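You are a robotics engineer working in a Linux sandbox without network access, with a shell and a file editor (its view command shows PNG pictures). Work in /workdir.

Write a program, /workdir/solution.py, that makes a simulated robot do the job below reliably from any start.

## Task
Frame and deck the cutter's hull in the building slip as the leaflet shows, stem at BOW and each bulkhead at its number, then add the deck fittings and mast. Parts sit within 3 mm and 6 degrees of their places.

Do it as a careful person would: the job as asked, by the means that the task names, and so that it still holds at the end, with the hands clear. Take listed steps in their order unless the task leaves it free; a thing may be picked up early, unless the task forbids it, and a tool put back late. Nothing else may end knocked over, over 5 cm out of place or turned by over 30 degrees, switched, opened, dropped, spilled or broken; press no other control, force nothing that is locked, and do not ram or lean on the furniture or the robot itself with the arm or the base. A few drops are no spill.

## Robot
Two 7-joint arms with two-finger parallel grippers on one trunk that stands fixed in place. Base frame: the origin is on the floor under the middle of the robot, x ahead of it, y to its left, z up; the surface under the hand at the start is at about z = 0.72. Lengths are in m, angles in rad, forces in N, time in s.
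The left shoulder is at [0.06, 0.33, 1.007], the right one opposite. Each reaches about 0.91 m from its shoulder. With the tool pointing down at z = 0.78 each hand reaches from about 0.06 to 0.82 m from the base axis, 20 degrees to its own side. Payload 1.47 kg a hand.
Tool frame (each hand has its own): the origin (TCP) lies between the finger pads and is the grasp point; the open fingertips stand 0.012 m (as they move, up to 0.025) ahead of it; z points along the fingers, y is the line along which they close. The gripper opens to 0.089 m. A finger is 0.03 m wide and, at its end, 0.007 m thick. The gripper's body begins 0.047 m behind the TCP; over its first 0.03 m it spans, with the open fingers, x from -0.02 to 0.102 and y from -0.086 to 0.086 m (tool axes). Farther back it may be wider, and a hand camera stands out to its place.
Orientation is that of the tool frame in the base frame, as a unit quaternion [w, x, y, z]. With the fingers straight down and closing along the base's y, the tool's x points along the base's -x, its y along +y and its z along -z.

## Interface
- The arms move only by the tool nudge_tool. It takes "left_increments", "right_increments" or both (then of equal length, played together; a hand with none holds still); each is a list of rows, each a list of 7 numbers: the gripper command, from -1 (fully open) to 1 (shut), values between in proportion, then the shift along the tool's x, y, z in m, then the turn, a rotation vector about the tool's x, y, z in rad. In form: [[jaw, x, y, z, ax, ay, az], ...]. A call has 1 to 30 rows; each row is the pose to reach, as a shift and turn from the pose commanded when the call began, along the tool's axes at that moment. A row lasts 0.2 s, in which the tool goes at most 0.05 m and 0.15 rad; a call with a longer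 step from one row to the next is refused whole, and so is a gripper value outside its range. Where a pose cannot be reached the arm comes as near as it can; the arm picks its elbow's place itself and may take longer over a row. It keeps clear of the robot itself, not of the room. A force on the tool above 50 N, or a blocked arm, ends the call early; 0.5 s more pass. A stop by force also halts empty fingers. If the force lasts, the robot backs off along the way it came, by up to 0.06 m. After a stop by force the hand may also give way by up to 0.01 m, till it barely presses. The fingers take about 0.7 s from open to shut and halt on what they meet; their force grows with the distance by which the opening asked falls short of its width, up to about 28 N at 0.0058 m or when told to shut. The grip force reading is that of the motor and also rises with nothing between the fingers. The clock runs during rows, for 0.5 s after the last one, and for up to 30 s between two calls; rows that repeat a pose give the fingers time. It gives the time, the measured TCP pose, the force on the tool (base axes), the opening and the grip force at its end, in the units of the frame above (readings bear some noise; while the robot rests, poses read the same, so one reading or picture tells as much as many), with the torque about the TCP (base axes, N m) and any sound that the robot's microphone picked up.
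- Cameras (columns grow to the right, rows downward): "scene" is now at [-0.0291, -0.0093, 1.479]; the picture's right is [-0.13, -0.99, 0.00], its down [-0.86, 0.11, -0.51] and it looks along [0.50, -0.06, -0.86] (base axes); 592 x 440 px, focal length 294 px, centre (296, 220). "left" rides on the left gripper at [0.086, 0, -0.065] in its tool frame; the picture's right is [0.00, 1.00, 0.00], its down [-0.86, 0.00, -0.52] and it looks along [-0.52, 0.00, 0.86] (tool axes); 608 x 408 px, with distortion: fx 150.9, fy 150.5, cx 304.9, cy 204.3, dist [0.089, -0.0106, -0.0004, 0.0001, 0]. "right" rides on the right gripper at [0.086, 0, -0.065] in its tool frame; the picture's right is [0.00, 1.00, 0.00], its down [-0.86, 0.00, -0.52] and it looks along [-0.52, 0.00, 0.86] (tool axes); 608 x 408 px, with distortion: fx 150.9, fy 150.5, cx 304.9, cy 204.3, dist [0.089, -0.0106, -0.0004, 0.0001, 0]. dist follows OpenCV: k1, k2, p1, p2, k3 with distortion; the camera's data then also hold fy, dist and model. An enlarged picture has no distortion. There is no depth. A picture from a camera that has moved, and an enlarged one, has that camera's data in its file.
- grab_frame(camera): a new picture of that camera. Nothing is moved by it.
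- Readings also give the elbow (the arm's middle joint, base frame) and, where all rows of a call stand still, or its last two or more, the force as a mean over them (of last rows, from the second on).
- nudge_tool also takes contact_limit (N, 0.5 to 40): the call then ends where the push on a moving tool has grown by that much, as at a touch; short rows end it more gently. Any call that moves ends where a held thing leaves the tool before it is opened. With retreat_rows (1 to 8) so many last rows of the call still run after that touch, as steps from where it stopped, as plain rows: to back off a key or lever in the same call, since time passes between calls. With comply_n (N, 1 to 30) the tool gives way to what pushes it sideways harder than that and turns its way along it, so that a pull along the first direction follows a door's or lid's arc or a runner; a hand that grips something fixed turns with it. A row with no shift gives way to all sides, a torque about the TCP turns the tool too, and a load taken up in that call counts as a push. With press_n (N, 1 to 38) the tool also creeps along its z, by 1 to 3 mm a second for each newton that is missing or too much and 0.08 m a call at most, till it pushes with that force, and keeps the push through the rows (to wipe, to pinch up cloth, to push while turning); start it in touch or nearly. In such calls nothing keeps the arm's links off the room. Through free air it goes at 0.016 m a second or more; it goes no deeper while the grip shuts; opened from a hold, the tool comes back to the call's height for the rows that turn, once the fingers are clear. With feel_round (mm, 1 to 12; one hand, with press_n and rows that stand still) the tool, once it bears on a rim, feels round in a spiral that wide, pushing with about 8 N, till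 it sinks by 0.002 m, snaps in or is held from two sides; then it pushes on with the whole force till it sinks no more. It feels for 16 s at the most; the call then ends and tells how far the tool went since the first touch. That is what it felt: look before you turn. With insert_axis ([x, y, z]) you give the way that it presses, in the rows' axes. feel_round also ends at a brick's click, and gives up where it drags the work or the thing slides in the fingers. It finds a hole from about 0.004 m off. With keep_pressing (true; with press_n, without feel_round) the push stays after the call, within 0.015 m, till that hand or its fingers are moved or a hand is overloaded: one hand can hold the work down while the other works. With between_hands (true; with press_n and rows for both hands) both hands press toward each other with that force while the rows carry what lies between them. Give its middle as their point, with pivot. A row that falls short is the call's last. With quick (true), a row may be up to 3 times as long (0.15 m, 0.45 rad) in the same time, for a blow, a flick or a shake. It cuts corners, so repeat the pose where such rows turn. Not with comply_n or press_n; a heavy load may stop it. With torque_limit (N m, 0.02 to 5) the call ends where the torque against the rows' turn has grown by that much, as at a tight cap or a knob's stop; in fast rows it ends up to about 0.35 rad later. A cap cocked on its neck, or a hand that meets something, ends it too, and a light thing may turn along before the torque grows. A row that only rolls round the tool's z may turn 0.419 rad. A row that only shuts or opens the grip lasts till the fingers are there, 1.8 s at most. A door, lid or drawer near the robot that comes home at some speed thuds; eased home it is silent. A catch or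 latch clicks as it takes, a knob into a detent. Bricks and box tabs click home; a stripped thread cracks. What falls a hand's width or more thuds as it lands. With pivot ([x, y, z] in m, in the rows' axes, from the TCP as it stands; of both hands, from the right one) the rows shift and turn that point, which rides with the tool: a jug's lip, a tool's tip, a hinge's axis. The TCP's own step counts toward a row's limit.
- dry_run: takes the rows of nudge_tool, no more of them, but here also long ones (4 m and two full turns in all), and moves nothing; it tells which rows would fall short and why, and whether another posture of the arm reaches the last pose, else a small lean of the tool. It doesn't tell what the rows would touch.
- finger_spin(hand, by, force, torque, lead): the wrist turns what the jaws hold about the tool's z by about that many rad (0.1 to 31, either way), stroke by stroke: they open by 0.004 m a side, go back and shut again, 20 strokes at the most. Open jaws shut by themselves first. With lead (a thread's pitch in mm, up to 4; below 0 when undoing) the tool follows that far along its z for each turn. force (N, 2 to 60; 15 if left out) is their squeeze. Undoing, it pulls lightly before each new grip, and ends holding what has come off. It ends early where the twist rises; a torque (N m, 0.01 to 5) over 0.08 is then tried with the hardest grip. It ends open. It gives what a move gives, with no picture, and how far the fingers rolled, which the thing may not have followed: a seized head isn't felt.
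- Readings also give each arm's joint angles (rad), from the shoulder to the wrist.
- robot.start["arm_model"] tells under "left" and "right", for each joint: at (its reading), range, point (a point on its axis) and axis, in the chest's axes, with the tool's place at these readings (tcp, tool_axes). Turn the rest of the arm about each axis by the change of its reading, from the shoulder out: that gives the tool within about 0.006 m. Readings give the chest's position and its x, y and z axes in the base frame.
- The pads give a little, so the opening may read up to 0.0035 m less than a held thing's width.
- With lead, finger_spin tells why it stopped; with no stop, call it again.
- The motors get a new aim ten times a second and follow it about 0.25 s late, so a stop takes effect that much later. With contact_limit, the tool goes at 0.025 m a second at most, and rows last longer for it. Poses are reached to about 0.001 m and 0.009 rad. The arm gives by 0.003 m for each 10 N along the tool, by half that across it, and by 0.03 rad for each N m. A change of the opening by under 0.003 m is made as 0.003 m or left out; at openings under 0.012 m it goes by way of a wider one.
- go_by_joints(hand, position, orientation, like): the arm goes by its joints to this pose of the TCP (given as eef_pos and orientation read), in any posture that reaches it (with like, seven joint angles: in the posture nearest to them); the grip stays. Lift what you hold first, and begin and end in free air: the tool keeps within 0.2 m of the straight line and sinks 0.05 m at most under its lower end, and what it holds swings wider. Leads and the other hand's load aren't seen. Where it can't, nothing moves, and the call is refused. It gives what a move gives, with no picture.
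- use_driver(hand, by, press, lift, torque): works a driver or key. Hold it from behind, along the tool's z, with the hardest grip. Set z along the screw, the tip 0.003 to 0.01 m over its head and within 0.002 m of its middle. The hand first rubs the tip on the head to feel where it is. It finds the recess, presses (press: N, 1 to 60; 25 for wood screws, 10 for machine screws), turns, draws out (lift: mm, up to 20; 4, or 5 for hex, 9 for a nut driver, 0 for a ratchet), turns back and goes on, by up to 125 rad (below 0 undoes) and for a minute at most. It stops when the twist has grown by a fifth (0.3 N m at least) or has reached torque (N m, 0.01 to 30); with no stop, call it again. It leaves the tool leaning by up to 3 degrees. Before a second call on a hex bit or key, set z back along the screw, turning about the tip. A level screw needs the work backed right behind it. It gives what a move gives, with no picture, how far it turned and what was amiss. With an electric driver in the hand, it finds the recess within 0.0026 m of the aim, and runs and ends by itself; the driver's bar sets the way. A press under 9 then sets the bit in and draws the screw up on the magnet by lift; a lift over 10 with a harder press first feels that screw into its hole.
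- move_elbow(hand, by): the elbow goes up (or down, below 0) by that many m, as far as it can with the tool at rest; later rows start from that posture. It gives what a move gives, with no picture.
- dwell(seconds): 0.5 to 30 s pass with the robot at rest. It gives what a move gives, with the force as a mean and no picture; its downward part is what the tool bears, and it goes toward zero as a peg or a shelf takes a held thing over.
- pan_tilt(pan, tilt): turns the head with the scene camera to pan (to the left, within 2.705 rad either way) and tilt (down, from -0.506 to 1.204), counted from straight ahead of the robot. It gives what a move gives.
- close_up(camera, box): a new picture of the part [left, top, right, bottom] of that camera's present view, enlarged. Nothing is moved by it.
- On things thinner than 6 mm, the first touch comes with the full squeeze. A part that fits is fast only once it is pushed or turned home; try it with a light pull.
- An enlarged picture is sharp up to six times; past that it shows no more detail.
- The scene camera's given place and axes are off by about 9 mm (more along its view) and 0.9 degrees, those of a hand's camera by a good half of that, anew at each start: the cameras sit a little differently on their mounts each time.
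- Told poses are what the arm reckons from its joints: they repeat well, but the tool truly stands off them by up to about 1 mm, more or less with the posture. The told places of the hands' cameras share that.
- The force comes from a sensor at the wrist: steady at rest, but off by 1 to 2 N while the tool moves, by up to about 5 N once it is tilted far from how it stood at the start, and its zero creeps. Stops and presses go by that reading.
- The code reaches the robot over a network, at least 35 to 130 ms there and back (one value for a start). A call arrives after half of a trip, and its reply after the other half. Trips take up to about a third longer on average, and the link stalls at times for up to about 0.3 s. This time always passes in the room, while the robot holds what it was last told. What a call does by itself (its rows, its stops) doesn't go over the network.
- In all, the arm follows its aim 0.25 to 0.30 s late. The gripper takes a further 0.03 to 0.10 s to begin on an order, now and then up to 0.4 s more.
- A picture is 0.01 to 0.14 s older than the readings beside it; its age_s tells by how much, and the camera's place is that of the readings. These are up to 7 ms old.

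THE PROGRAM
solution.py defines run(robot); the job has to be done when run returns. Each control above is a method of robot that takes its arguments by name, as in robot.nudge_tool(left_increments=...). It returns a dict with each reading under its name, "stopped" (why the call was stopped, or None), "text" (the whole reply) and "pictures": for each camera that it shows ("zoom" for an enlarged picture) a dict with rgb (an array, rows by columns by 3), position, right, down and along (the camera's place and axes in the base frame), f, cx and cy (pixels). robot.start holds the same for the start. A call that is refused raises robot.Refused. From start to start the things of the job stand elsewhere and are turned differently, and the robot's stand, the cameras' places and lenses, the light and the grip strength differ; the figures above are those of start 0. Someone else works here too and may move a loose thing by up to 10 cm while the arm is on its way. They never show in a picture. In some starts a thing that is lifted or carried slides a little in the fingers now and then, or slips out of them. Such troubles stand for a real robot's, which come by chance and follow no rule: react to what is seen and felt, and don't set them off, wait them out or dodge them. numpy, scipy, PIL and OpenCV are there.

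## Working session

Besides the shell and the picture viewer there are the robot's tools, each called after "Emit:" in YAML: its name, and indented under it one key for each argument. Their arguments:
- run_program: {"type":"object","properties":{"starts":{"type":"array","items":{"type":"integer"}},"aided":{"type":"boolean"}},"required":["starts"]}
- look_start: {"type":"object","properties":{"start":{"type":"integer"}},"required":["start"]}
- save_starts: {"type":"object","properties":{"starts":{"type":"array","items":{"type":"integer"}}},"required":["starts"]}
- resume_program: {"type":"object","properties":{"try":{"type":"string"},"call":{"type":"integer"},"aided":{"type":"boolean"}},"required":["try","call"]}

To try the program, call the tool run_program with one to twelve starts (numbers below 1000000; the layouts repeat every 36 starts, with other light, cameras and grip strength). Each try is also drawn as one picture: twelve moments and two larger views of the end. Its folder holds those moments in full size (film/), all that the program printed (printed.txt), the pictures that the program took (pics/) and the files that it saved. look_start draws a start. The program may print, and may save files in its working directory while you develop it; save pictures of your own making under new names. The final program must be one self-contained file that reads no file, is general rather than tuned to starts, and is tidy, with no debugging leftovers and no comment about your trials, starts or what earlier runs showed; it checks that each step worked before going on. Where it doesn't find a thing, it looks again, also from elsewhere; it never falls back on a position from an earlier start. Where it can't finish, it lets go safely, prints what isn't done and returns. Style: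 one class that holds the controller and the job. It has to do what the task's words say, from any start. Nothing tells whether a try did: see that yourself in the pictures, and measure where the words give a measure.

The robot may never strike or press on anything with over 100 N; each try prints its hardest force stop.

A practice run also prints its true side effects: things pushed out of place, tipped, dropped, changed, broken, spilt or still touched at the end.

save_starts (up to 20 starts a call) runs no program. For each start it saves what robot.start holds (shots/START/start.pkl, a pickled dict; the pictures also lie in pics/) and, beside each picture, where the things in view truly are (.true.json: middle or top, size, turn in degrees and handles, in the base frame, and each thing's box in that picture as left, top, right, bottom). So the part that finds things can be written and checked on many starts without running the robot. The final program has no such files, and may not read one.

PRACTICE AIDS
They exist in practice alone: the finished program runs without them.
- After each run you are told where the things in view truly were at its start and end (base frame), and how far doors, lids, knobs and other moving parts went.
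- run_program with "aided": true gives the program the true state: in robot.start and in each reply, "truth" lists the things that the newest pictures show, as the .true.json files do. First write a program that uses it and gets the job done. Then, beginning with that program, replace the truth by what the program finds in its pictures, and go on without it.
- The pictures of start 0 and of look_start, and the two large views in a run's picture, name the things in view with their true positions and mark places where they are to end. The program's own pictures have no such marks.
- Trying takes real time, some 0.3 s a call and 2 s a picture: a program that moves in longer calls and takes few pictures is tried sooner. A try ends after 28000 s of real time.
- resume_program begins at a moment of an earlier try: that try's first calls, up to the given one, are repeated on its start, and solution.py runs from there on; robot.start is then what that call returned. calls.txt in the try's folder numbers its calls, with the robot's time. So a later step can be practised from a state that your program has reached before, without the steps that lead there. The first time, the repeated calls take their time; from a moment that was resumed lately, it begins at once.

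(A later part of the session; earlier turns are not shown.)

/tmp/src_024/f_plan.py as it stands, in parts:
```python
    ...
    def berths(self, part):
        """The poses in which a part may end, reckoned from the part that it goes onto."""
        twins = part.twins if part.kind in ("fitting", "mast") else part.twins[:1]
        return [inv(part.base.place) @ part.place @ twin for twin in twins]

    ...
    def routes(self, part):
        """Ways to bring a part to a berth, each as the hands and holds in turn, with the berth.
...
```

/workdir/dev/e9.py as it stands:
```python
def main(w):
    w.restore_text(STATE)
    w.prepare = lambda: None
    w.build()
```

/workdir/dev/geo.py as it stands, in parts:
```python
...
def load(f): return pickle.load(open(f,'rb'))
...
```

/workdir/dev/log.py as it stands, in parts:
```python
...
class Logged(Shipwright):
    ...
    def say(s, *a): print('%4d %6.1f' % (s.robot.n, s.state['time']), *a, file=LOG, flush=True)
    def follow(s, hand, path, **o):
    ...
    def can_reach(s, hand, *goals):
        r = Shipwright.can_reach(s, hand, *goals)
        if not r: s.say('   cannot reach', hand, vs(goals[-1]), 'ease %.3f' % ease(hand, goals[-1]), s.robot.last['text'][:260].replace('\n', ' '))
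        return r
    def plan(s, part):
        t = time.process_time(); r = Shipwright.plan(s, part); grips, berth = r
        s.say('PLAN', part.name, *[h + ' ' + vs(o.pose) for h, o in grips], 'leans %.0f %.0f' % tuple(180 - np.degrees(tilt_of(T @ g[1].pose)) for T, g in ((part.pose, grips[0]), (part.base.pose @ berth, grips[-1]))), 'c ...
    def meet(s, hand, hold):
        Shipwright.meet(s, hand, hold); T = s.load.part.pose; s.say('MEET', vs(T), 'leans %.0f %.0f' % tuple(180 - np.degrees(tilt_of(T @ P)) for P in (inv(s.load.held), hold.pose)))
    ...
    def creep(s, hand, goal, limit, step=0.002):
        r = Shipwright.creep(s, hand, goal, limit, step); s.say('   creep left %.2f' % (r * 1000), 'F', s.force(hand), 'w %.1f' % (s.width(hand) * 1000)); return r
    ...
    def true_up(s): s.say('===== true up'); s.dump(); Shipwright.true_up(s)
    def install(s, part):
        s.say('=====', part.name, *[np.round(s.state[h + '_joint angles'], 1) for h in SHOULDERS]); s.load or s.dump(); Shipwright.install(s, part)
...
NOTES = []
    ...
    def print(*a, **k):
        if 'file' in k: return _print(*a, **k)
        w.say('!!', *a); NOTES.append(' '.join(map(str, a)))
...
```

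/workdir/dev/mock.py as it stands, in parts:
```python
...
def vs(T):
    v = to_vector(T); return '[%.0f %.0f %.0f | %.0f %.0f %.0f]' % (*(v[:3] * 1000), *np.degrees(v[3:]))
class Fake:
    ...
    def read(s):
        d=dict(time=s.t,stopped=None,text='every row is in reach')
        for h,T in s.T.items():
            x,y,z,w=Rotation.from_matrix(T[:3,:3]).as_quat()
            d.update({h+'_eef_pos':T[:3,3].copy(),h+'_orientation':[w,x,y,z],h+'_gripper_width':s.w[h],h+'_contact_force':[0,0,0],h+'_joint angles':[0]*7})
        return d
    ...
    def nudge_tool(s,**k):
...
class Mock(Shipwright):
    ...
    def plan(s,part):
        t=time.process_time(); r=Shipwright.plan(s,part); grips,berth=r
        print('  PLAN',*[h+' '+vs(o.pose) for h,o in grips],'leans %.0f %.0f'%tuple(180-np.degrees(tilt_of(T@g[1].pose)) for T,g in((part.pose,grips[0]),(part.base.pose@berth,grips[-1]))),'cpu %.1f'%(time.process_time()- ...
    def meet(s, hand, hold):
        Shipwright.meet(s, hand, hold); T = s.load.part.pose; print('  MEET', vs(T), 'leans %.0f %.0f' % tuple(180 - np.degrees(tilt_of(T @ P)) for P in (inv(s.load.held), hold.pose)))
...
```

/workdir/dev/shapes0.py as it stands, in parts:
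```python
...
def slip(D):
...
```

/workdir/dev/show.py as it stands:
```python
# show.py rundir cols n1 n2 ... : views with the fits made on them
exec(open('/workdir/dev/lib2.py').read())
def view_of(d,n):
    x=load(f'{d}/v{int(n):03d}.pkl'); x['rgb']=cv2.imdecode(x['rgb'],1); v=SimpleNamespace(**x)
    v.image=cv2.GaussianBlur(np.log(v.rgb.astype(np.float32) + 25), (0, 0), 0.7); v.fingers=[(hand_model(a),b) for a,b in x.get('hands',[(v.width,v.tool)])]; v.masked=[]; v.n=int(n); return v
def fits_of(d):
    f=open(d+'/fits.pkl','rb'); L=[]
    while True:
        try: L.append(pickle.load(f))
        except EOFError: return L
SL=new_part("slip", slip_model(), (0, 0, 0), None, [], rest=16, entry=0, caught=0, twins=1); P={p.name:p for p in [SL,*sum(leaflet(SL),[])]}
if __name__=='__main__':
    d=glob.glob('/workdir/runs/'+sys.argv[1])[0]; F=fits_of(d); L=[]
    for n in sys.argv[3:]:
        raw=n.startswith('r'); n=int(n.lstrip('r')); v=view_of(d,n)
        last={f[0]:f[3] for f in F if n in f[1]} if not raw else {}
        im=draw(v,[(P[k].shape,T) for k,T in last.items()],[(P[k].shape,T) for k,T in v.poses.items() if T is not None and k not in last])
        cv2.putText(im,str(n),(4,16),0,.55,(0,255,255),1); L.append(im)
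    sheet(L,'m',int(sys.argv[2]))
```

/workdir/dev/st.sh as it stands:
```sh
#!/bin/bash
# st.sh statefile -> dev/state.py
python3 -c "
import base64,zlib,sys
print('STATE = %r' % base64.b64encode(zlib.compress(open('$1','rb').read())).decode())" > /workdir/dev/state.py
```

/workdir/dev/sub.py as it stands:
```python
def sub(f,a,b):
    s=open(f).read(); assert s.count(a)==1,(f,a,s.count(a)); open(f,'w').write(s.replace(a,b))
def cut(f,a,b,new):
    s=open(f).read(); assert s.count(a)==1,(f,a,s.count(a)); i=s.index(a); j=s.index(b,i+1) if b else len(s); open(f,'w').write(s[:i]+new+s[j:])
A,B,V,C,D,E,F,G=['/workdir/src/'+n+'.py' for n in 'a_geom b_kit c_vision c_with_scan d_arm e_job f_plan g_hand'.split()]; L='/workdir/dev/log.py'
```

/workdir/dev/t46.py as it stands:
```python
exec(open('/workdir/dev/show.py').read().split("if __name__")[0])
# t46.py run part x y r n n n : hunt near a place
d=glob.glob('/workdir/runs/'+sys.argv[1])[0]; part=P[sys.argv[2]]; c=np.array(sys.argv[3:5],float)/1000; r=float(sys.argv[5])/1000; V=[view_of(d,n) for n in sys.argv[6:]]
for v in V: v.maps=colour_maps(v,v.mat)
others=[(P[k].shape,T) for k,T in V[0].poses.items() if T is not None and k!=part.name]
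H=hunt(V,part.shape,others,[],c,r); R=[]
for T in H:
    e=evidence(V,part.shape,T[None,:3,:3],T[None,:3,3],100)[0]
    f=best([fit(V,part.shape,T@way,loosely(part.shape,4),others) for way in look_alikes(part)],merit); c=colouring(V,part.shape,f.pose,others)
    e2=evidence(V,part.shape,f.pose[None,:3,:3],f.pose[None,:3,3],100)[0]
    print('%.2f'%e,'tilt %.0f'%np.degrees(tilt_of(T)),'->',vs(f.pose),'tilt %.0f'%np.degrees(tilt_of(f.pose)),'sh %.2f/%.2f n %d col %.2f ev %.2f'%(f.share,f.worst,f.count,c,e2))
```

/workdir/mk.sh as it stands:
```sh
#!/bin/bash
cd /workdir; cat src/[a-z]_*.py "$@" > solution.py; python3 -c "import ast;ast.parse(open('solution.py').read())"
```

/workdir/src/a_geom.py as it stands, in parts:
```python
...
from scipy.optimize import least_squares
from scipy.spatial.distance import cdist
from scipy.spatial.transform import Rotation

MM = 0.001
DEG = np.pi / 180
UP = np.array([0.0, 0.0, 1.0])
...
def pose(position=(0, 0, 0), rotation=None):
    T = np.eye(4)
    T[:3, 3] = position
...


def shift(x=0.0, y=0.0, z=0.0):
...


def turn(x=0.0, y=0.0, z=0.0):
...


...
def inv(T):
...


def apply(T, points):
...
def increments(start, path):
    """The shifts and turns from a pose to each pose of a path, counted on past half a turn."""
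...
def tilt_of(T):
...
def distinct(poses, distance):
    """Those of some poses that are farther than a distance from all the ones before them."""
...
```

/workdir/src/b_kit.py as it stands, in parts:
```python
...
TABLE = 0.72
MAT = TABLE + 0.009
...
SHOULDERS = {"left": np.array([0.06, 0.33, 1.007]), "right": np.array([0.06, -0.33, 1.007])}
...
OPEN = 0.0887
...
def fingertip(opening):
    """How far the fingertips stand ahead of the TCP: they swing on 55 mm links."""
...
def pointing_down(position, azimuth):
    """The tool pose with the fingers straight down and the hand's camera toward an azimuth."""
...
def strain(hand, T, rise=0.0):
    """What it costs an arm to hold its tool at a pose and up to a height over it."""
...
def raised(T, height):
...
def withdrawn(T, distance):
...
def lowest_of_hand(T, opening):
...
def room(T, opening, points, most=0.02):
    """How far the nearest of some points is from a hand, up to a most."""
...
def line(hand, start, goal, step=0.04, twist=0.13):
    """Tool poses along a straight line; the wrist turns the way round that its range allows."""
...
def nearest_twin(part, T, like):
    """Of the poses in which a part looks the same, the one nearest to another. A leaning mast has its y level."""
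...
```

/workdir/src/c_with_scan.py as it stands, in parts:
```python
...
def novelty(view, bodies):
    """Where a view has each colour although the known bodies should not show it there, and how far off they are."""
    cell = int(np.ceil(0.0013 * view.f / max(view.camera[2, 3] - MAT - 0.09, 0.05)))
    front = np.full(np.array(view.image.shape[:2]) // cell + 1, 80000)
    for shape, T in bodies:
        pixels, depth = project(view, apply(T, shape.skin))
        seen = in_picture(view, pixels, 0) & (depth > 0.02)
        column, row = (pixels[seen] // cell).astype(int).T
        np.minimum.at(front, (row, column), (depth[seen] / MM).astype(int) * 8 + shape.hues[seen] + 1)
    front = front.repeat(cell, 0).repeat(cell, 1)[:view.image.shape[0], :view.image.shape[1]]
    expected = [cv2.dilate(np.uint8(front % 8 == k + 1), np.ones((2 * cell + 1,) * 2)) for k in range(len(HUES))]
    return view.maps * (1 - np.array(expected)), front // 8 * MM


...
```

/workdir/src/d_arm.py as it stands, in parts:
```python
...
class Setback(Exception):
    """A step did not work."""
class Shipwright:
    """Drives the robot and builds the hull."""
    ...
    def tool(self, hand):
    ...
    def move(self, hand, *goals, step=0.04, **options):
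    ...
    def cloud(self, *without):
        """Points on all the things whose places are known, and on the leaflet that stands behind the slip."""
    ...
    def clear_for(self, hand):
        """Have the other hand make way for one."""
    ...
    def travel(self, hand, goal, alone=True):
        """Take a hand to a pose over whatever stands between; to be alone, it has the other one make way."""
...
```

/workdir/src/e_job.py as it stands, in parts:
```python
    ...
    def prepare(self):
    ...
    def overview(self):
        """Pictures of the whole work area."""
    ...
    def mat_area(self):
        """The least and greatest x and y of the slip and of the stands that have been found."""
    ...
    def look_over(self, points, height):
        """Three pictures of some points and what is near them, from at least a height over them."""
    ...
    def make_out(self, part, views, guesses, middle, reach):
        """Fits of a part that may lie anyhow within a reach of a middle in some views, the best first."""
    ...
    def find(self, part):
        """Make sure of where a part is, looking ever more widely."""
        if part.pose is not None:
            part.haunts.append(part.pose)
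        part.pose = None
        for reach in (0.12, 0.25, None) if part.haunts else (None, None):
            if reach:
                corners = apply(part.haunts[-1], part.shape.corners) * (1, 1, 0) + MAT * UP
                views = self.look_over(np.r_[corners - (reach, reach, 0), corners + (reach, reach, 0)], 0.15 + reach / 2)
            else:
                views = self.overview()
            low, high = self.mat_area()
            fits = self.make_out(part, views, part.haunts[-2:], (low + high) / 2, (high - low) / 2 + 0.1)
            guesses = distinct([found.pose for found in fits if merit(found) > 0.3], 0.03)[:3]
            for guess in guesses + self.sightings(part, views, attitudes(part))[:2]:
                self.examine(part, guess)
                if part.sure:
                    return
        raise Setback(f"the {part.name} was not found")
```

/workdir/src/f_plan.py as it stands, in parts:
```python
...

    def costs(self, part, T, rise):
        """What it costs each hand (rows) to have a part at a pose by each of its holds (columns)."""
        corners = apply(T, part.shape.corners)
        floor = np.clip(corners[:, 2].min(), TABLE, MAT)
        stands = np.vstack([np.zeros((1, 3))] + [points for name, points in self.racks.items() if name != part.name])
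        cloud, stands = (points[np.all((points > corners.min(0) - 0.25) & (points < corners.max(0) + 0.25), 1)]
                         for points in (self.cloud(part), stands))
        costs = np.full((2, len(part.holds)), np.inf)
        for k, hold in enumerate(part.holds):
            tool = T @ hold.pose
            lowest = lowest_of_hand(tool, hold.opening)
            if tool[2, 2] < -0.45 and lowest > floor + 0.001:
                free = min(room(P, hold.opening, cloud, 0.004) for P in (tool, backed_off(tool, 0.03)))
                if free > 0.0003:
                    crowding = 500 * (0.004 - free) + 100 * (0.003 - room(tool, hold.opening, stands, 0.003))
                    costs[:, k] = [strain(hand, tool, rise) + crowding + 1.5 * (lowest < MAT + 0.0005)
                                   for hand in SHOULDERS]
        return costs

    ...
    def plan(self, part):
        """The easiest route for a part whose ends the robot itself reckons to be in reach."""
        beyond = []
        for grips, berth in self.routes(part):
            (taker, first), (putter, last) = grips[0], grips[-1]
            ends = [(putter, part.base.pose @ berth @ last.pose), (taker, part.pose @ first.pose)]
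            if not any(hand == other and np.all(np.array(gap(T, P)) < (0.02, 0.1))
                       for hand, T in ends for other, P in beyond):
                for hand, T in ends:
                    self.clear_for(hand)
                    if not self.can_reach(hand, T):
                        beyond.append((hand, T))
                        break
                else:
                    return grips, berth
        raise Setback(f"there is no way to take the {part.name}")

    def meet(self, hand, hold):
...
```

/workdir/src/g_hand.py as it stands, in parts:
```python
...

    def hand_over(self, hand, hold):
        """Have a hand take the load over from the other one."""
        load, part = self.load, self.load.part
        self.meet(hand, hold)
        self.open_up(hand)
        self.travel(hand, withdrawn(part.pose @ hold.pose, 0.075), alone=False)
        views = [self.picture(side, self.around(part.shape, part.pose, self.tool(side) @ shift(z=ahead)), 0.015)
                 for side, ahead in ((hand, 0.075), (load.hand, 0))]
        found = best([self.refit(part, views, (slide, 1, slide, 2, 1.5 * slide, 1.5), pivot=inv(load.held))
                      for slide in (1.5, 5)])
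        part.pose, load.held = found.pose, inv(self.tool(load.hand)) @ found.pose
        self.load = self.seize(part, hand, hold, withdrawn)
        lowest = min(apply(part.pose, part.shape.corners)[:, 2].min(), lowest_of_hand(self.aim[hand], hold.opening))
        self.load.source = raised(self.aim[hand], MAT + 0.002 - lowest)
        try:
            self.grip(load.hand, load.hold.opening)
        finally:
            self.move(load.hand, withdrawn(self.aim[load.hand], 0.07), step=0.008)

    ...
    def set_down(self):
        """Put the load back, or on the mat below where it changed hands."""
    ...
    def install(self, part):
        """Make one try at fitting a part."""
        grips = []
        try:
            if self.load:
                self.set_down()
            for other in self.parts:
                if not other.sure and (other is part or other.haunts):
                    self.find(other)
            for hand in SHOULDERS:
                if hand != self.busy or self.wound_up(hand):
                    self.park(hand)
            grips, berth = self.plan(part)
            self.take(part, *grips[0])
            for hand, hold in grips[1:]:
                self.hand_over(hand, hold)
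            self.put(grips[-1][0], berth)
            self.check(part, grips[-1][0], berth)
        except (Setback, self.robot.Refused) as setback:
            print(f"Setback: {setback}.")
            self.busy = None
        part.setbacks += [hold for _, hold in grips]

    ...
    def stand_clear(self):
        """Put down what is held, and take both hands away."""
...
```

```bash
cd /workdir && cat > /tmp/p.py <<'E'
exec(open('/workdir/dev/sub.py').read())
sub(C,'''    return view.maps * (1 - np.array(expected)), front // 8 * MM''','''    novel = view.maps * (1 - np.array(expected))
    novel[0] *= np.clip(1.3 - 4 * cv2.blur(view.maps[0], [int(0.08 * view.f / (view.camera[2, 3] - MAT))] * 2), 0, 1)
    return novel, front // 8 * MM''')
sub(C,'''"""Where a view has each colour although the known bodies should not show it there, and how far off they are."""''','''"""Where a view has each colour although the known bodies should not show it there, and how far off
    they are. Wide stretches of white are table or paper."""''')
E
python3 /tmp/p.py && ./mk.sh && export OMP_NUM_THREADS=1 && ( (python3 dev/t46.py 024_start5 skylight 400 -240 350 46 47 48 49 50 51 52 53;  python3 dev/t46.py 024_start5 skylight 400 -240 350 34 35 36; python3 dev/t46.py 024_start12 skylight 400 -140 350 17 18 19 20 21 22 23 24) > /tmp/a.txt & (python3 dev/t46.py 024_start35 skylight 400 -40 350 46 47 48 49 50 51 52 53; python3 dev/t46.py 024_start35 skylight 400 -40 350 34 35 36;  python3 dev/t46.py 024_start35 skylight 235 148 25 34 35 36) > /tmp/b.txt 2>&1; wait; cat /tmp/a.txt /tmp/b.txt | awk '(NR-1)%6<3' | cut -c1-130)
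```

```text
0.27 tilt 133 -> [147.31 -505.30 761.17 | -90.66 -90.54 40.06] tilt 123 sh 0.45/0.39 n 160 col 0.59 ev 0.24
0.27 tilt 175 -> [152.22 -503.67 759.72 | -7.29 175.18 -22.67] tilt 165 sh 0.38/0.37 n 255 col 0.42 ev 0.22
0.24 tilt 104 -> [193.90 -503.65 747.22 | 4.81 -105.81 -3.24] tilt 106 sh 0.34/0.31 n 260 col 0.40 ev 0.16
0.32 tilt 55 -> [239.97 -107.45 740.36 | 59.79 -8.64 -128.53] tilt 47 sh 0.27/0.20 n 869 col 0.46 ev 0.11
0.28 tilt 109 -> [186.13 -164.64 730.56 | 0.88 -110.92 -1.52] tilt 111 sh 0.39/0.29 n 163 col 0.32 ev 0.14
0.27 tilt 98 -> [189.92 -106.43 731.89 | -4.18 -87.09 13.71] tilt 87 sh 0.35/0.27 n 304 col 0.40 ev 0.00
0.59 tilt 74 -> [622.53 -72.13 740.45 | 68.97 56.62 76.61] tilt 81 sh 0.49/0.36 n 118 col 0.15 ev 0.10
0.58 tilt 87 -> [616.02 -97.20 764.96 | 101.09 7.24 132.11] tilt 74 sh 0.74/0.81 n 67 col 0.30 ev 0.14
0.55 tilt 86 -> [623.14 -126.23 741.36 | -86.59 27.15 -112.49] tilt 73 sh 0.73/0.82 n 83 col 0.35 ev 0.04
0.38 tilt 96 -> [181.86 214.72 740.12 | -58.85 -84.07 -33.73] tilt 100 sh 0.37/0.30 n 135 col 0.59 ev 0.12
0.31 tilt 113 -> [184.93 186.62 767.69 | 34.86 -104.69 -63.58] tilt 102 sh 0.32/0.22 n 170 col 0.47 ev 0.20
0.30 tilt 97 -> [188.22 109.33 731.14 | 80.10 -78.26 -67.58] tilt 102 sh 0.34/0.26 n 232 col 0.41 ev 0.16
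0.30 tilt 42 -> [232.92 147.85 730.57 | -24.28 -23.35 86.81] tilt 30 sh 0.90/0.78 n 885 col 0.42 ev 0.13
0.28 tilt 51 -> [236.50 147.78 731.05 | 31.93 -34.16 -91.24] tilt 42 sh 0.39/0.34 n 773 col 0.42 ev 0.10
0.27 tilt 52 -> [232.92 147.85 730.57 | -24.29 -23.36 86.81] tilt 30 sh 0.90/0.77 n 885 col 0.42 ev 0.13Traceback (most recent call last):
  File "/workdir/dev/t46.py", line 4, in <module>
    for v in V: v.maps=colour_maps(v,v.mat)
                       ~~~~~~~~~~~^^^^^^^^^
  File "<string>", line 29, in colour_maps
TypeError: unsupported operand type(s) for -: 'float' and 'NoneType'
```

```bash
cd /workdir && cat > /tmp/p.py <<'E'
exec(open('/workdir/dev/sub.py').read())
sub(C,'''    novel = view.maps * (1 - np.array(expected))
    novel[0] *= np.clip(1.3 - 4 * cv2.blur(view.maps[0], [int(0.08 * view.f / (view.camera[2, 3] - MAT))] * 2), 0, 1)
    return novel, front // 8 * MM''','''    return view.maps * (1 - np.array(expected)), front // 8 * MM''')
sub(C,'''"""Where a view has each colour although the known bodies should not show it there, and how far off
    they are. Wide stretches of white are table or paper."""''','''"""Where a view has each colour although the known bodies should not show it there, and how far off they are."""''')
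cut(E,"        for reach in (0.12, 0.25, None)","            guesses = distinct([found.pose",'''        for reach in (0.12, 0.25, None) if part.haunts else (None, None):
            if reach:
                corners = apply(part.haunts[-1], part.shape.corners) * (1, 1, 0) + MAT * UP
                views = self.look_over(np.r_[corners - (reach, reach, 0), corners + (reach, reach, 0)], 0.15 + reach / 2)
                middle = corners.mean(0)
            else:
                views, (low, high) = self.overview(), self.mat_area()
                middle, reach = (low + high) / 2, (high - low) / 2 + 0.08
            fits = self.make_out(part, views, part.haunts[-2:], middle, reach)
''')
E
python3 /tmp/p.py && ./mk.sh && cat > dev/t47.py <<'E'
# Monte Carlo: is there a route for a part that was dropped on its way?
exec(open('/workdir/dev/mock.py').read().split("if __name__")[0])
from scipy.spatial import cKDTree
rng=np.random.default_rng(int(sys.argv[1])); kinds=sys.argv[2].split(',')
def rests(p):
    k=p.kind
    if k=='frame': return [turn(y=s*np.pi/2) for s in(1,-1)]
    if k=='keel': return [turn(x=s*88*DEG) for s in(1,-1)]
    if k=='mast': return [turn(y=np.pi/2)]
    if k=='deck': return [np.eye(4),np.eye(4),turn(x=np.pi)]
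    if k=='stringer': return [turn(x=s*np.pi/2) for s in range(4)]
    return [np.eye(4)]*3+[turn(x=np.pi/2),turn(y=np.pi/2),turn(x=np.pi)]
files=[f for f in glob.glob('/workdir/runs/024_start*/state*.pkl')]; rng.shuffle(files); n=0
for f in files:
    d=pickle.load(open(f,'rb')); todo=[k for k,x in d['parts'].items() if k!='slip' and not x['done']]
    if not todo or any(x['pose'] is None for x in d['parts'].values()): continue
    s=Mock(f) if (todo[0].split()[0] in kinds or todo[0].split()[-1] in kinds) else None
    if s is None: continue
    p=s.P[todo[0]]; a=p.pose; b=p.base.pose@s.berths(p)[0]; tree=cKDTree(s.cloud(p))
    for rep in range(2):
        u=rng.uniform(0,1); c=apply(a,p.shape.corners.mean(0))*(1-u)+apply(b,p.shape.corners.mean(0))*u+rng.normal(size=3)*.02
        R=turn(z=rng.uniform(0,7) if p.kind not in('keel','stringer') else -np.pi/2+rng.normal()*.1)@rests(p)[rng.integers(len(rests(p)))]; out=np.sign(c[0]-s.slip.pose[0,3])
        for k in range(60):
            pts=apply(R,p.shape.corners); T=pose(np.r_[c[:2]-pts.mean(0)[:2]+(out*k*.004,0),MAT-pts[:,2].min()])@R
            if tree.query(apply(T,p.shape.skin[::11]))[0].min()>.003: break
        p.pose=T=nearest_twin(p,T,a); t=time.time(); r=next(s.routes(p),None); m=apply(inv(s.slip.pose)@T,p.shape.corners.mean(0))
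        print(p.name,f.split('/')[-2][4:],'u %.2f push %d'%(u,k),(m[:2]*1000).round(),'tilt %.0f'%np.degrees(tilt_of(T)),'route',len(r[0]) if r else 'NONE','%.0fs'%(time.time()-t),flush=True); n+=1
    if n>=int(sys.argv[3]): break
E
grep -n "__main__" dev/mock.py | head -2; export OMP_NUM_THREADS=1; (timeout 550 python3 dev/t47.py 0 bulkhead,transom 60 > /tmp/a.txt 2>&1 & timeout 550 python3 dev/t47.py 1 windlass,grating,skylight,companion,mast 60 > /tmp/b.txt 2>&1; wait); for f in /tmp/a.txt /tmp/b.txt; do wc -l < $f; grep -o "route [^ ]*" $f | sort | uniq -c; grep NONE $f | head -22; done
```

```text
67:if __name__=='__main__':
60
     27 route 2
      1 route 3
     32 route NONE
bulkhead 2 start23 u 0.98 push 18 [115.  95.] tilt 90 route NONE 2s
bulkhead 5 start15 u 0.60 push 6 [-146.   81.] tilt 90 route NONE 2s
bulkhead 5 start15 u 0.73 push 7 [-90.  85.] tilt 90 route NONE 2s
bulkhead 3 start9 u 0.91 push 19 [ 36. -94.] tilt 90 route NONE 2s
bulkhead 3 start9 u 0.87 push 19 [ 69. -99.] tilt 90 route NONE 2s
bulkhead 1 start15 u 0.66 push 20 [ -2. -85.] tilt 90 route NONE 1s
bulkhead 7 start29 u 0.09 push 0 [-329.   18.] tilt 90 route NONE 2s
bulkhead 2 start26 u 0.80 push 23 [-18. -94.] tilt 90 route NONE 2s
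bulkhead 3 start3 u 0.70 push 4 [-96. -81.] tilt 90 route NONE 2s
bulkhead 3 start3 u 0.97 push 20 [ 72. -85.] tilt 90 route NONE 2s
bulkhead 3 start29 u 0.86 push 23 [  34. -105.] tilt 90 route NONE 1s
bulkhead 3 start29 u 0.39 push 23 [-152. -213.] tilt 90 route NONE 1s
bulkhead 8 start8 u 0.59 push 0 [-214.  -82.] tilt 90 route NONE 2s
bulkhead 8 start8 u 0.58 push 7 [-177.  -76.] tilt 90 route NONE 3s
bulkhead 9 start23 u 0.53 push 30 [-159. -122.] tilt 90 route NONE 3s
bulkhead 9 start23 u 0.59 push 0 [-232.  -10.] tilt 90 route NONE 3s
bulkhead 8 start29 u 0.86 push 15 [-158. -100.] tilt 90 route NONE 3s
bulkhead 2 start3 u 0.79 push 14 [55. 78.] tilt 90 route NONE 3s
transom start0 u 0.59 push 11 [-196.   67.] tilt 90 route NONE 3s
bulkhead 1 start26 u 0.07 push 37 [-317. -201.] tilt 90 route NONE 2s
bulkhead 1 start26 u 0.45 push 9 [-96. -78.] tilt 90 route NONE 2s
bulkhead 4 start26 u 0.69 push 21 [-52. -92.] tilt 90 route NONE 2s
60
     31 route 1
     16 route 2
      2 route 3
     11 route NONE
mast start32 u 0.69 push 59 [121. 271.] tilt 90 route NONE 3s
mast start3 u 0.65 push 59 [114. 249.] tilt 90 route NONE 4s
mast start26 u 0.65 push 0 [146.  59.] tilt 90 route NONE 3s
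mast start26 u 0.14 push 0 [234.  46.] tilt 90 route NONE 3s
windlass start9 u 0.64 push 13 [196. -74.] tilt 90 route NONE 8s
skylight start23 u 0.94 push 16 [-134.   64.] tilt 90 route NONE 12s
mast start8 u 0.47 push 59 [174. 279.] tilt 90 route NONE 3s
windlass start23 u 0.40 push 0 [253.  28.] tilt 90 route NONE 8s
companion start12 u 0.56 push 1 [-24. -77.] tilt 0 route NONE 13s
mast start9 u 0.71 push 9 [77. 70.] tilt 90 route NONE 3s
companion start26 u 0.93 push 9 [-63. -72.] tilt 90 route NONE 10s
```

```bash
cd /workdir && cat > /tmp/p.py <<'E'
exec(open('/workdir/dev/sub.py').read())
sub(A,"from scipy.spatial.distance import cdist\n","from scipy.spatial import KDTree\nfrom scipy.spatial.distance import cdist\n")
sub(F,'''    def costs(self, part, T, rise):''','''    def stands(self, part):
        """Points that mark where the stands of the other parts are."""
        return np.vstack([np.zeros((1, 3))] + [points for name, points in self.racks.items() if name != part.name])

    def costs(self, part, T, rise):''')
sub(F,'''        stands = np.vstack([np.zeros((1, 3))] + [points for name, points in self.racks.items() if name != part.name])
        cloud, stands''','''        cloud, stands''')
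sub(F,"for points in (self.cloud(part), stands))","for points in (self.cloud(part), self.stands(part)))")
sub(F,'''"""The easiest route for a part whose ends the robot itself reckons to be in reach."""''','''"""The easiest route for a part whose ends the robot itself reckons to be in reach, if there is one."""''')
sub(F,'''        raise Setback(f"there is no way to take the {part.name}")
''','''        return [], None

    def ways_out(self, part):
        """Level shifts that bring a part into the open without running into much, the best first."""
        points = np.r_[self.cloud(part), self.stands(part)]
        things, ground = KDTree(points), KDTree(points[:, :2])
        skin, area, ways = apply(part.pose, part.shape.skin[::10]) + 0.003 * UP, self.mat_area(), []
        for azimuth in np.arange(0, 360, 15) * DEG:
            snags = 0
            for distance in np.arange(0.01, 0.16, 0.01):
                step = distance * turn(z=azimuth)[:3, 0]
                snags += np.mean(things.query(skin + step, distance_upper_bound=0.002)[0] < 1)
                middle = (skin.mean(0) + step)[:2]
                astray = np.linalg.norm(middle - np.clip(middle, *area))
                if distance > 0.025:
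                    ways.append((snags + 2 * astray + 0.1 * distance - min(ground.query(middle)[0], 0.1), tuple(step)))
        ways = distinct([pose(step) for _, step in sorted(ways)], 0.025)[:10]
        return sorted(ways, key=lambda way: self.costs(part, way @ part.pose, part.lift).min() > 30)

    def presses(self, part, way):
        """The hands and tool poses in which shut fingertips can draw a part by a shift, the easiest first."""
        skin, cloud, presses = apply(part.pose, part.shape.skin), self.cloud(part), []
        cloud = cloud[np.linalg.norm(cloud - skin.mean(0), axis=1) < 0.35]
        for spot in [skin.mean(0), *skin[::len(skin) // 12]]:
            top = skin[np.linalg.norm((skin - spot)[:, :2], axis=1) < 0.008, 2].max(initial=0)
            for hand, azimuth, lean in product(SHOULDERS, range(0, 360, 30), range(-45, 46, 15)):
                T = pointing_down((*spot[:2], top), azimuth * DEG) @ turn(y=lean * DEG)
                T = T @ shift(x=0.012 * np.sign(lean * round(T[2, 0] * lean)), z=-fingertip(0))
                if top:
                    cost = strain(hand, T) + strain(hand, way @ T) + 60 * np.linalg.norm((spot - skin.mean(0))[:2])
                    presses.append((cost, len(presses), hand, T))
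        for cost, _, hand, T in sorted(presses):
            path = [*line(hand, T, way @ T, 0.02), *(withdrawn(P, back) for P in (T, way @ T) for back in (0, 0.04, 0.08))]
            if cost < 30 and lowest_of_hand(T, 0) > TABLE and all(room(P, 0, cloud) > 0.002 for P in path):
                yield hand, T
''')
sub(F,"T = T @ shift(x=0.012 * np.sign(lean * round(T[2, 0] * lean)), z=-fingertip(0))","T = T @ shift(x=0.012 * np.sign(lean), z=-fingertip(0))")
sub(G,'''    def hand_over(self, hand, hold):''','''    def drag(self, part):
        """Draw a part that cannot be taken where it lies into the open, with the shut fingertips pressed on it."""
        for way in self.ways_out(part) if part.haunts or not part.racked else []:
            for hand, T in islice(self.presses(part, way), 3):
                self.clear_for(hand)
                if self.can_reach(hand, withdrawn(T, 0.08), T, way @ T):
                    self.opening[hand], part.sure = 0, False
                    self.travel(hand, withdrawn(T, 0.08))
                    self.creep(hand, withdrawn(T, -0.004), 3, 0.004)
                    pressed = raised(self.tool(hand), -0.0015)
                    self.follow(hand, [pressed] * 2)
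                    self.creep(hand, way @ pressed, 10, 0.004)
                    part.pose = self.tool(hand) @ inv(pressed) @ part.pose
                    return self.move(hand, withdrawn(self.aim[hand], 0.08), step=0.008)
        raise Setback(f"there is no way to take the {part.name}")

    def hand_over(self, hand, hold):''')
sub(G,'''            grips, berth = self.plan(part)
''','''            grips, berth = self.plan(part)
            if not grips:
                return self.drag(part)
''')
sub(L,"r = Shipwright.plan(s, part); grips, berth = r\n","r = Shipwright.plan(s, part); grips, berth = r\n        if not grips: s.say('NOPLAN', part.name, vs(inv(s.slip.pose) @ part.pose)); return r\n")
sub(L,"    def meet(s, hand, hold):","    def drag(s, part):\n        T = part.pose; t = time.process_time(); Shipwright.drag(s, part); s.say('DRAG', part.name, (part.pose - T)[:3, 3] * 1000, 'lean %.0f' % (180 - np.degrees(tilt_of(s.aim[s.busy]))), 'cpu %.0f' % (time.process_time() - t))\n    def meet(s, hand, hold):")
E
python3 /tmp/p.py && ./mk.sh && cat > dev/t48.py <<'E'
exec(open('/workdir/dev/mock.py').read().split("if __name__")[0])
print((pointing_down((0,0,0),0)@turn(y=.3))[2,0],'(>0 wanted)')
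s=Mock('/workdir/runs/024_start9/state1177.pkl'); p=s.P['mast']; t=time.time()
W=s.ways_out(p); print('ways %.1fs'%(time.time()-t))
for w in W[:6]:
    t=time.time(); r=next(s.presses(p,w),None); print((w[:3,3]*1000).round(),'%.1f'%s.costs(p,w@p.pose,p.lift).min(), r and (r[0],vs(r[1]),round(180-np.degrees(tilt_of(r[1])))),'%.1fs'%(time.time()-t))
E
python3 dev/t48.py
```

```text
0.29552020666133955 (>0 wanted)
ways 2.3s
[  -0. -150.    0.] 0.1 ('right', '[517 -142 767 | -39 -146 -10]', 30) 7.4s
[  -0. -120.    0.] 0.1 ('right', '[517 -142 767 | -39 -146 -10]', 30) 6.3s
[  8. -29.   0.] inf ('right', '[517 -142 767 | -39 -146 -10]', 30) 6.1s
[ 8. 29.  0.] inf ('right', '[517 -142 767 | -39 -146 -10]', 30) 7.2s
[ -0. -60.   0.] inf ('right', '[517 -142 767 | -39 -146 -10]', 30) 6.0s
[ -0. -90.   0.] inf ('right', '[517 -142 767 | -39 -146 -10]', 30) 5.8s
```

```bash
cd /workdir && dev/st.sh runs/024_start9/state1175.pkl && ./mk.sh dev/log.py dev/state.py dev/e9.py
```

```text
(no output)
```

Emit:
resume_program:
  try: "024_start9"
  call: 1175
  aided: true

```text
start 9: the program ran to its end; ended at 2521 s after 204 calls; force stops 1, the hardest at 68 N; side effects: cutter windlass on the floor; picture: runs/026_start9/film.png
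truly, at the start (base frame, m): false keel middle [0.548, -0.055, 0.77], turned -90.0 degrees; bulkhead middle [0.388, 0.295, 0.756], turned 0.0 degrees; bulkhead middle [0.524, 0.295, 0.756], turned 0.0 degrees; bulkhead middle [0.286, 0.295, 0.756], turned 0.0 degrees; bulkhead middle [0.456, 0.295, 0.756], turned 0.0 degrees; bulkhead middle [0.558, 0.295, 0.756], turned 0.0 degrees; bulkhead middle [0.354, 0.295, 0.756], turned 0.0 degrees; bulkhead middle [0.49, 0.295, 0.756], turned 0.0 degrees; bulkhead middle [0.32, 0.295, 0.756], turned 0.0 degrees; bulkhead middle [0.422, 0.295, 0.756], turned 0.0 degrees; transom middle [0.515, 0.193, 0.756], turned -90.0 degrees; deck stringer middle [0.358, 0.018, 0.742], turned -90.0 degrees; deck stringer middle [0.32, 0.018, 0.742], turned -90.0 degrees; aft deck middle [0.307, -0.253, 0.743], turned -90.0 degrees; fore deck middle [0.462, -0.412, 0.743], turned 0.0 degrees; skylight middle [0.266, 0.024, 0.74], turned 98.0 degrees
truly, at the end (base frame, m): false keel middle [0.45, -0.054, 0.786], turned -90.0 degrees; bulkhead middle [0.45, -0.201, 0.788], turned -90.0 degrees; bulkhead middle [0.45, -0.163, 0.788], turned -90.0 degrees; bulkhead middle [0.45, -0.125, 0.788], turned -90.0 degrees; bulkhead middle [0.45, -0.087, 0.788], turned -90.0 degrees; bulkhead middle [0.45, -0.049, 0.788], turned -91.0 degrees; bulkhead middle [0.451, -0.011, 0.788], turned -90.0 degrees; transom middle [0.451, 0.128, 0.788], turned -90.0 degrees; deck stringer middle [0.43, -0.049, 0.81], turned -90.0 degrees; deck stringer middle [0.47, -0.049, 0.81], turned -90.0 degrees; aft deck middle [0.45, 0.061, 0.817], turned -90.0 degrees; fore deck middle [0.331, -0.104, 0.74], turned -90.0 degrees; skylight middle [0.451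, 0.079, 0.829], turned 90.0 degrees; companion hatch middle [0.45, 0.031, 0.828], turned -90.0 degrees; hatch grating middle [0.248, -0.44, 0.737], turned 5.0 degrees; lower mast middle [0.45, -0.106, 0.865], turned 24.0 degrees
Stopped: the hull leans in the slip. Not fitted: []
done 20 calls 204 time 2521.3 cpu 103
```

```bash
cd /workdir; grep -vE "base|    fit|make_out" runs/026_start9/log.txt | cut -c1-150 | head -50
```

```text
   2 2085.8 ===== mast [-0.3 -0.5 -0.1  2.3 -0.1  1.3 -0.4] [-0.2  0.2  0.9  2.1 -0.2  0.9 -1.2]
   4 2093.5    SHORT right [60.30 -46.90 -28.40 | -1.03 1.26 -17.25] [360.00 -462.00 1030.00 | 180.00 0.00 0.00] [-0.75, -0.438, 0.422, 2.168, 0.175, 
   8 2099.1 NOPLAN mast [177.68 52.19 -11.03 | -122.41 10.35 122.06]
  13 2128.4    creep left 0.54 F [ 0.   0.2 -0.3] w 0.0
  16 2138.8    STOP right stopped in row 10 (right hand): the force on the tool changed by as much as F [-3.2  0.3  2.3] w 0.0
  16 2138.8    creep left 5.18 F [-3.2  0.3  2.3] w 0.0
  17 2141.5 DRAG mast [  -1.8794 -145.2964    0.4867] lean 30 cpu 10
  17 2141.5 ===== mast [-0.3 -0.5 -0.1  2.3 -0.1  1.3 -0.4] [-0.2  0.6  0.1  1.6  0.2  1.4 -2.7]
  96 2339.2 found mast [452.14 -107.53 787.77 | 0.20 6.36 53.92]
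  98 2339.2 PLAN mast right [0.00 0.00 162.79 | 166.30 -68.88 -0.00] leans 6 0 cpu 1.9
 112 2369.9    creep left 0.56 F [-0.2  0.2 -0.5] w 23.9
 113 2371.2    seized mast right w 8.4 F [-0.1 -0.3 -0.2]
 114 2373.4    creep left 0.41 F [-0.3  0.  -0.3] w 8.4
 144 2413.4    creep left 0.54 F [ 0.1  0.5 -0.2] w 8.4
 158 2438.9 CHECK mast True [0.00 0.00 0.00 | 0.00 0.00 0.00]
 158 2438.9 ===== true up
 166 2454.0    creep left 0.08 F [-0.3  0.4  0. ] w 24.7
 177 2473.0    creep left 0.50 F [-0.2  0.1  0. ] w 24.7
 188 2492.1    creep left 0.33 F [-0.2  0.  -0.4] w 24.3
 199 2511.2    creep left 0.49 F [-0.1  0.2 -0.4] w 24.7
 202 2515.8 !! Stopped: the hull leans in the slip. Not fitted: []
```

```bash
cd /workdir && grep -c "STOP" runs/026_start9/log.txt; grep "STOP" runs/026_start9/log.txt | cut -c1-150; cat > dev/e10.py <<'E'
# practice only: let go of parts on the way, to exercise the recovery
SHARE = 0.6
def main(w):
    import zlib
    rng = np.random.default_rng(zlib.crc32(w.lens['left']['rgb'].tobytes())); todo = {p.name for p in w.parts if rng.random() < SHARE}; plain = w.follow; out = []
    def follow(hand, path, **o):
        L = w.load
        if L and L.hand == hand and L.part.name in todo and sys._getframe(1).f_code.co_name == 'travel' and len(path) > 5:
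            todo.remove(L.part.name); k = 1 + int(rng.random() ** 1.3 * (min(len(path), 28) - 3))
            rows = [[1.0 if i < k else 1 - 2 * (L.width + 0.006) / OPEN, *r] for i, r in enumerate(increments(w.aim[hand], path[:k + 2]))]
            w.state = w.robot.nudge_tool(**{hand + '_increments': rows}); w.aim[hand] = w.tool(hand)
            w.say('DROP', L.part.name, '%d/%d' % (k, len(path)), vs(inv(w.slip.pose) @ w.tool(hand) @ L.held)); L.part.dropped = True
            return plain(hand, [w.aim[hand]] * 2)
        return plain(hand, path, **o)
    w.follow = follow
    w.prepare()
    for step in w.steps:
        for p in step:
            if p.base is w.slip or p.base.done:
                for _ in range(6):
                    if not p.done: w.install(p)
                if not p.done:
                    out.append(p.name); w.say('LOST', p.name)
                    with suppress(Setback): w.load and w.set_down()
                    if not p.sure: p.pose, p.haunts = None, []
    with suppress(Setback): w.true_up()
    w.stand_clear(); NOTES[:] = ['drops %d lost %s' % (sum(hasattr(p, 'dropped') for p in w.parts), out)]
E
./mk.sh dev/log.py dev/e10.py; cp -r src /tmp/src_027
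```

```text
1
  16 2138.8    STOP right stopped in row 10 (right hand): the force on the tool changed by as much as F [-3.2  0.3  2.3] w 0.0
```

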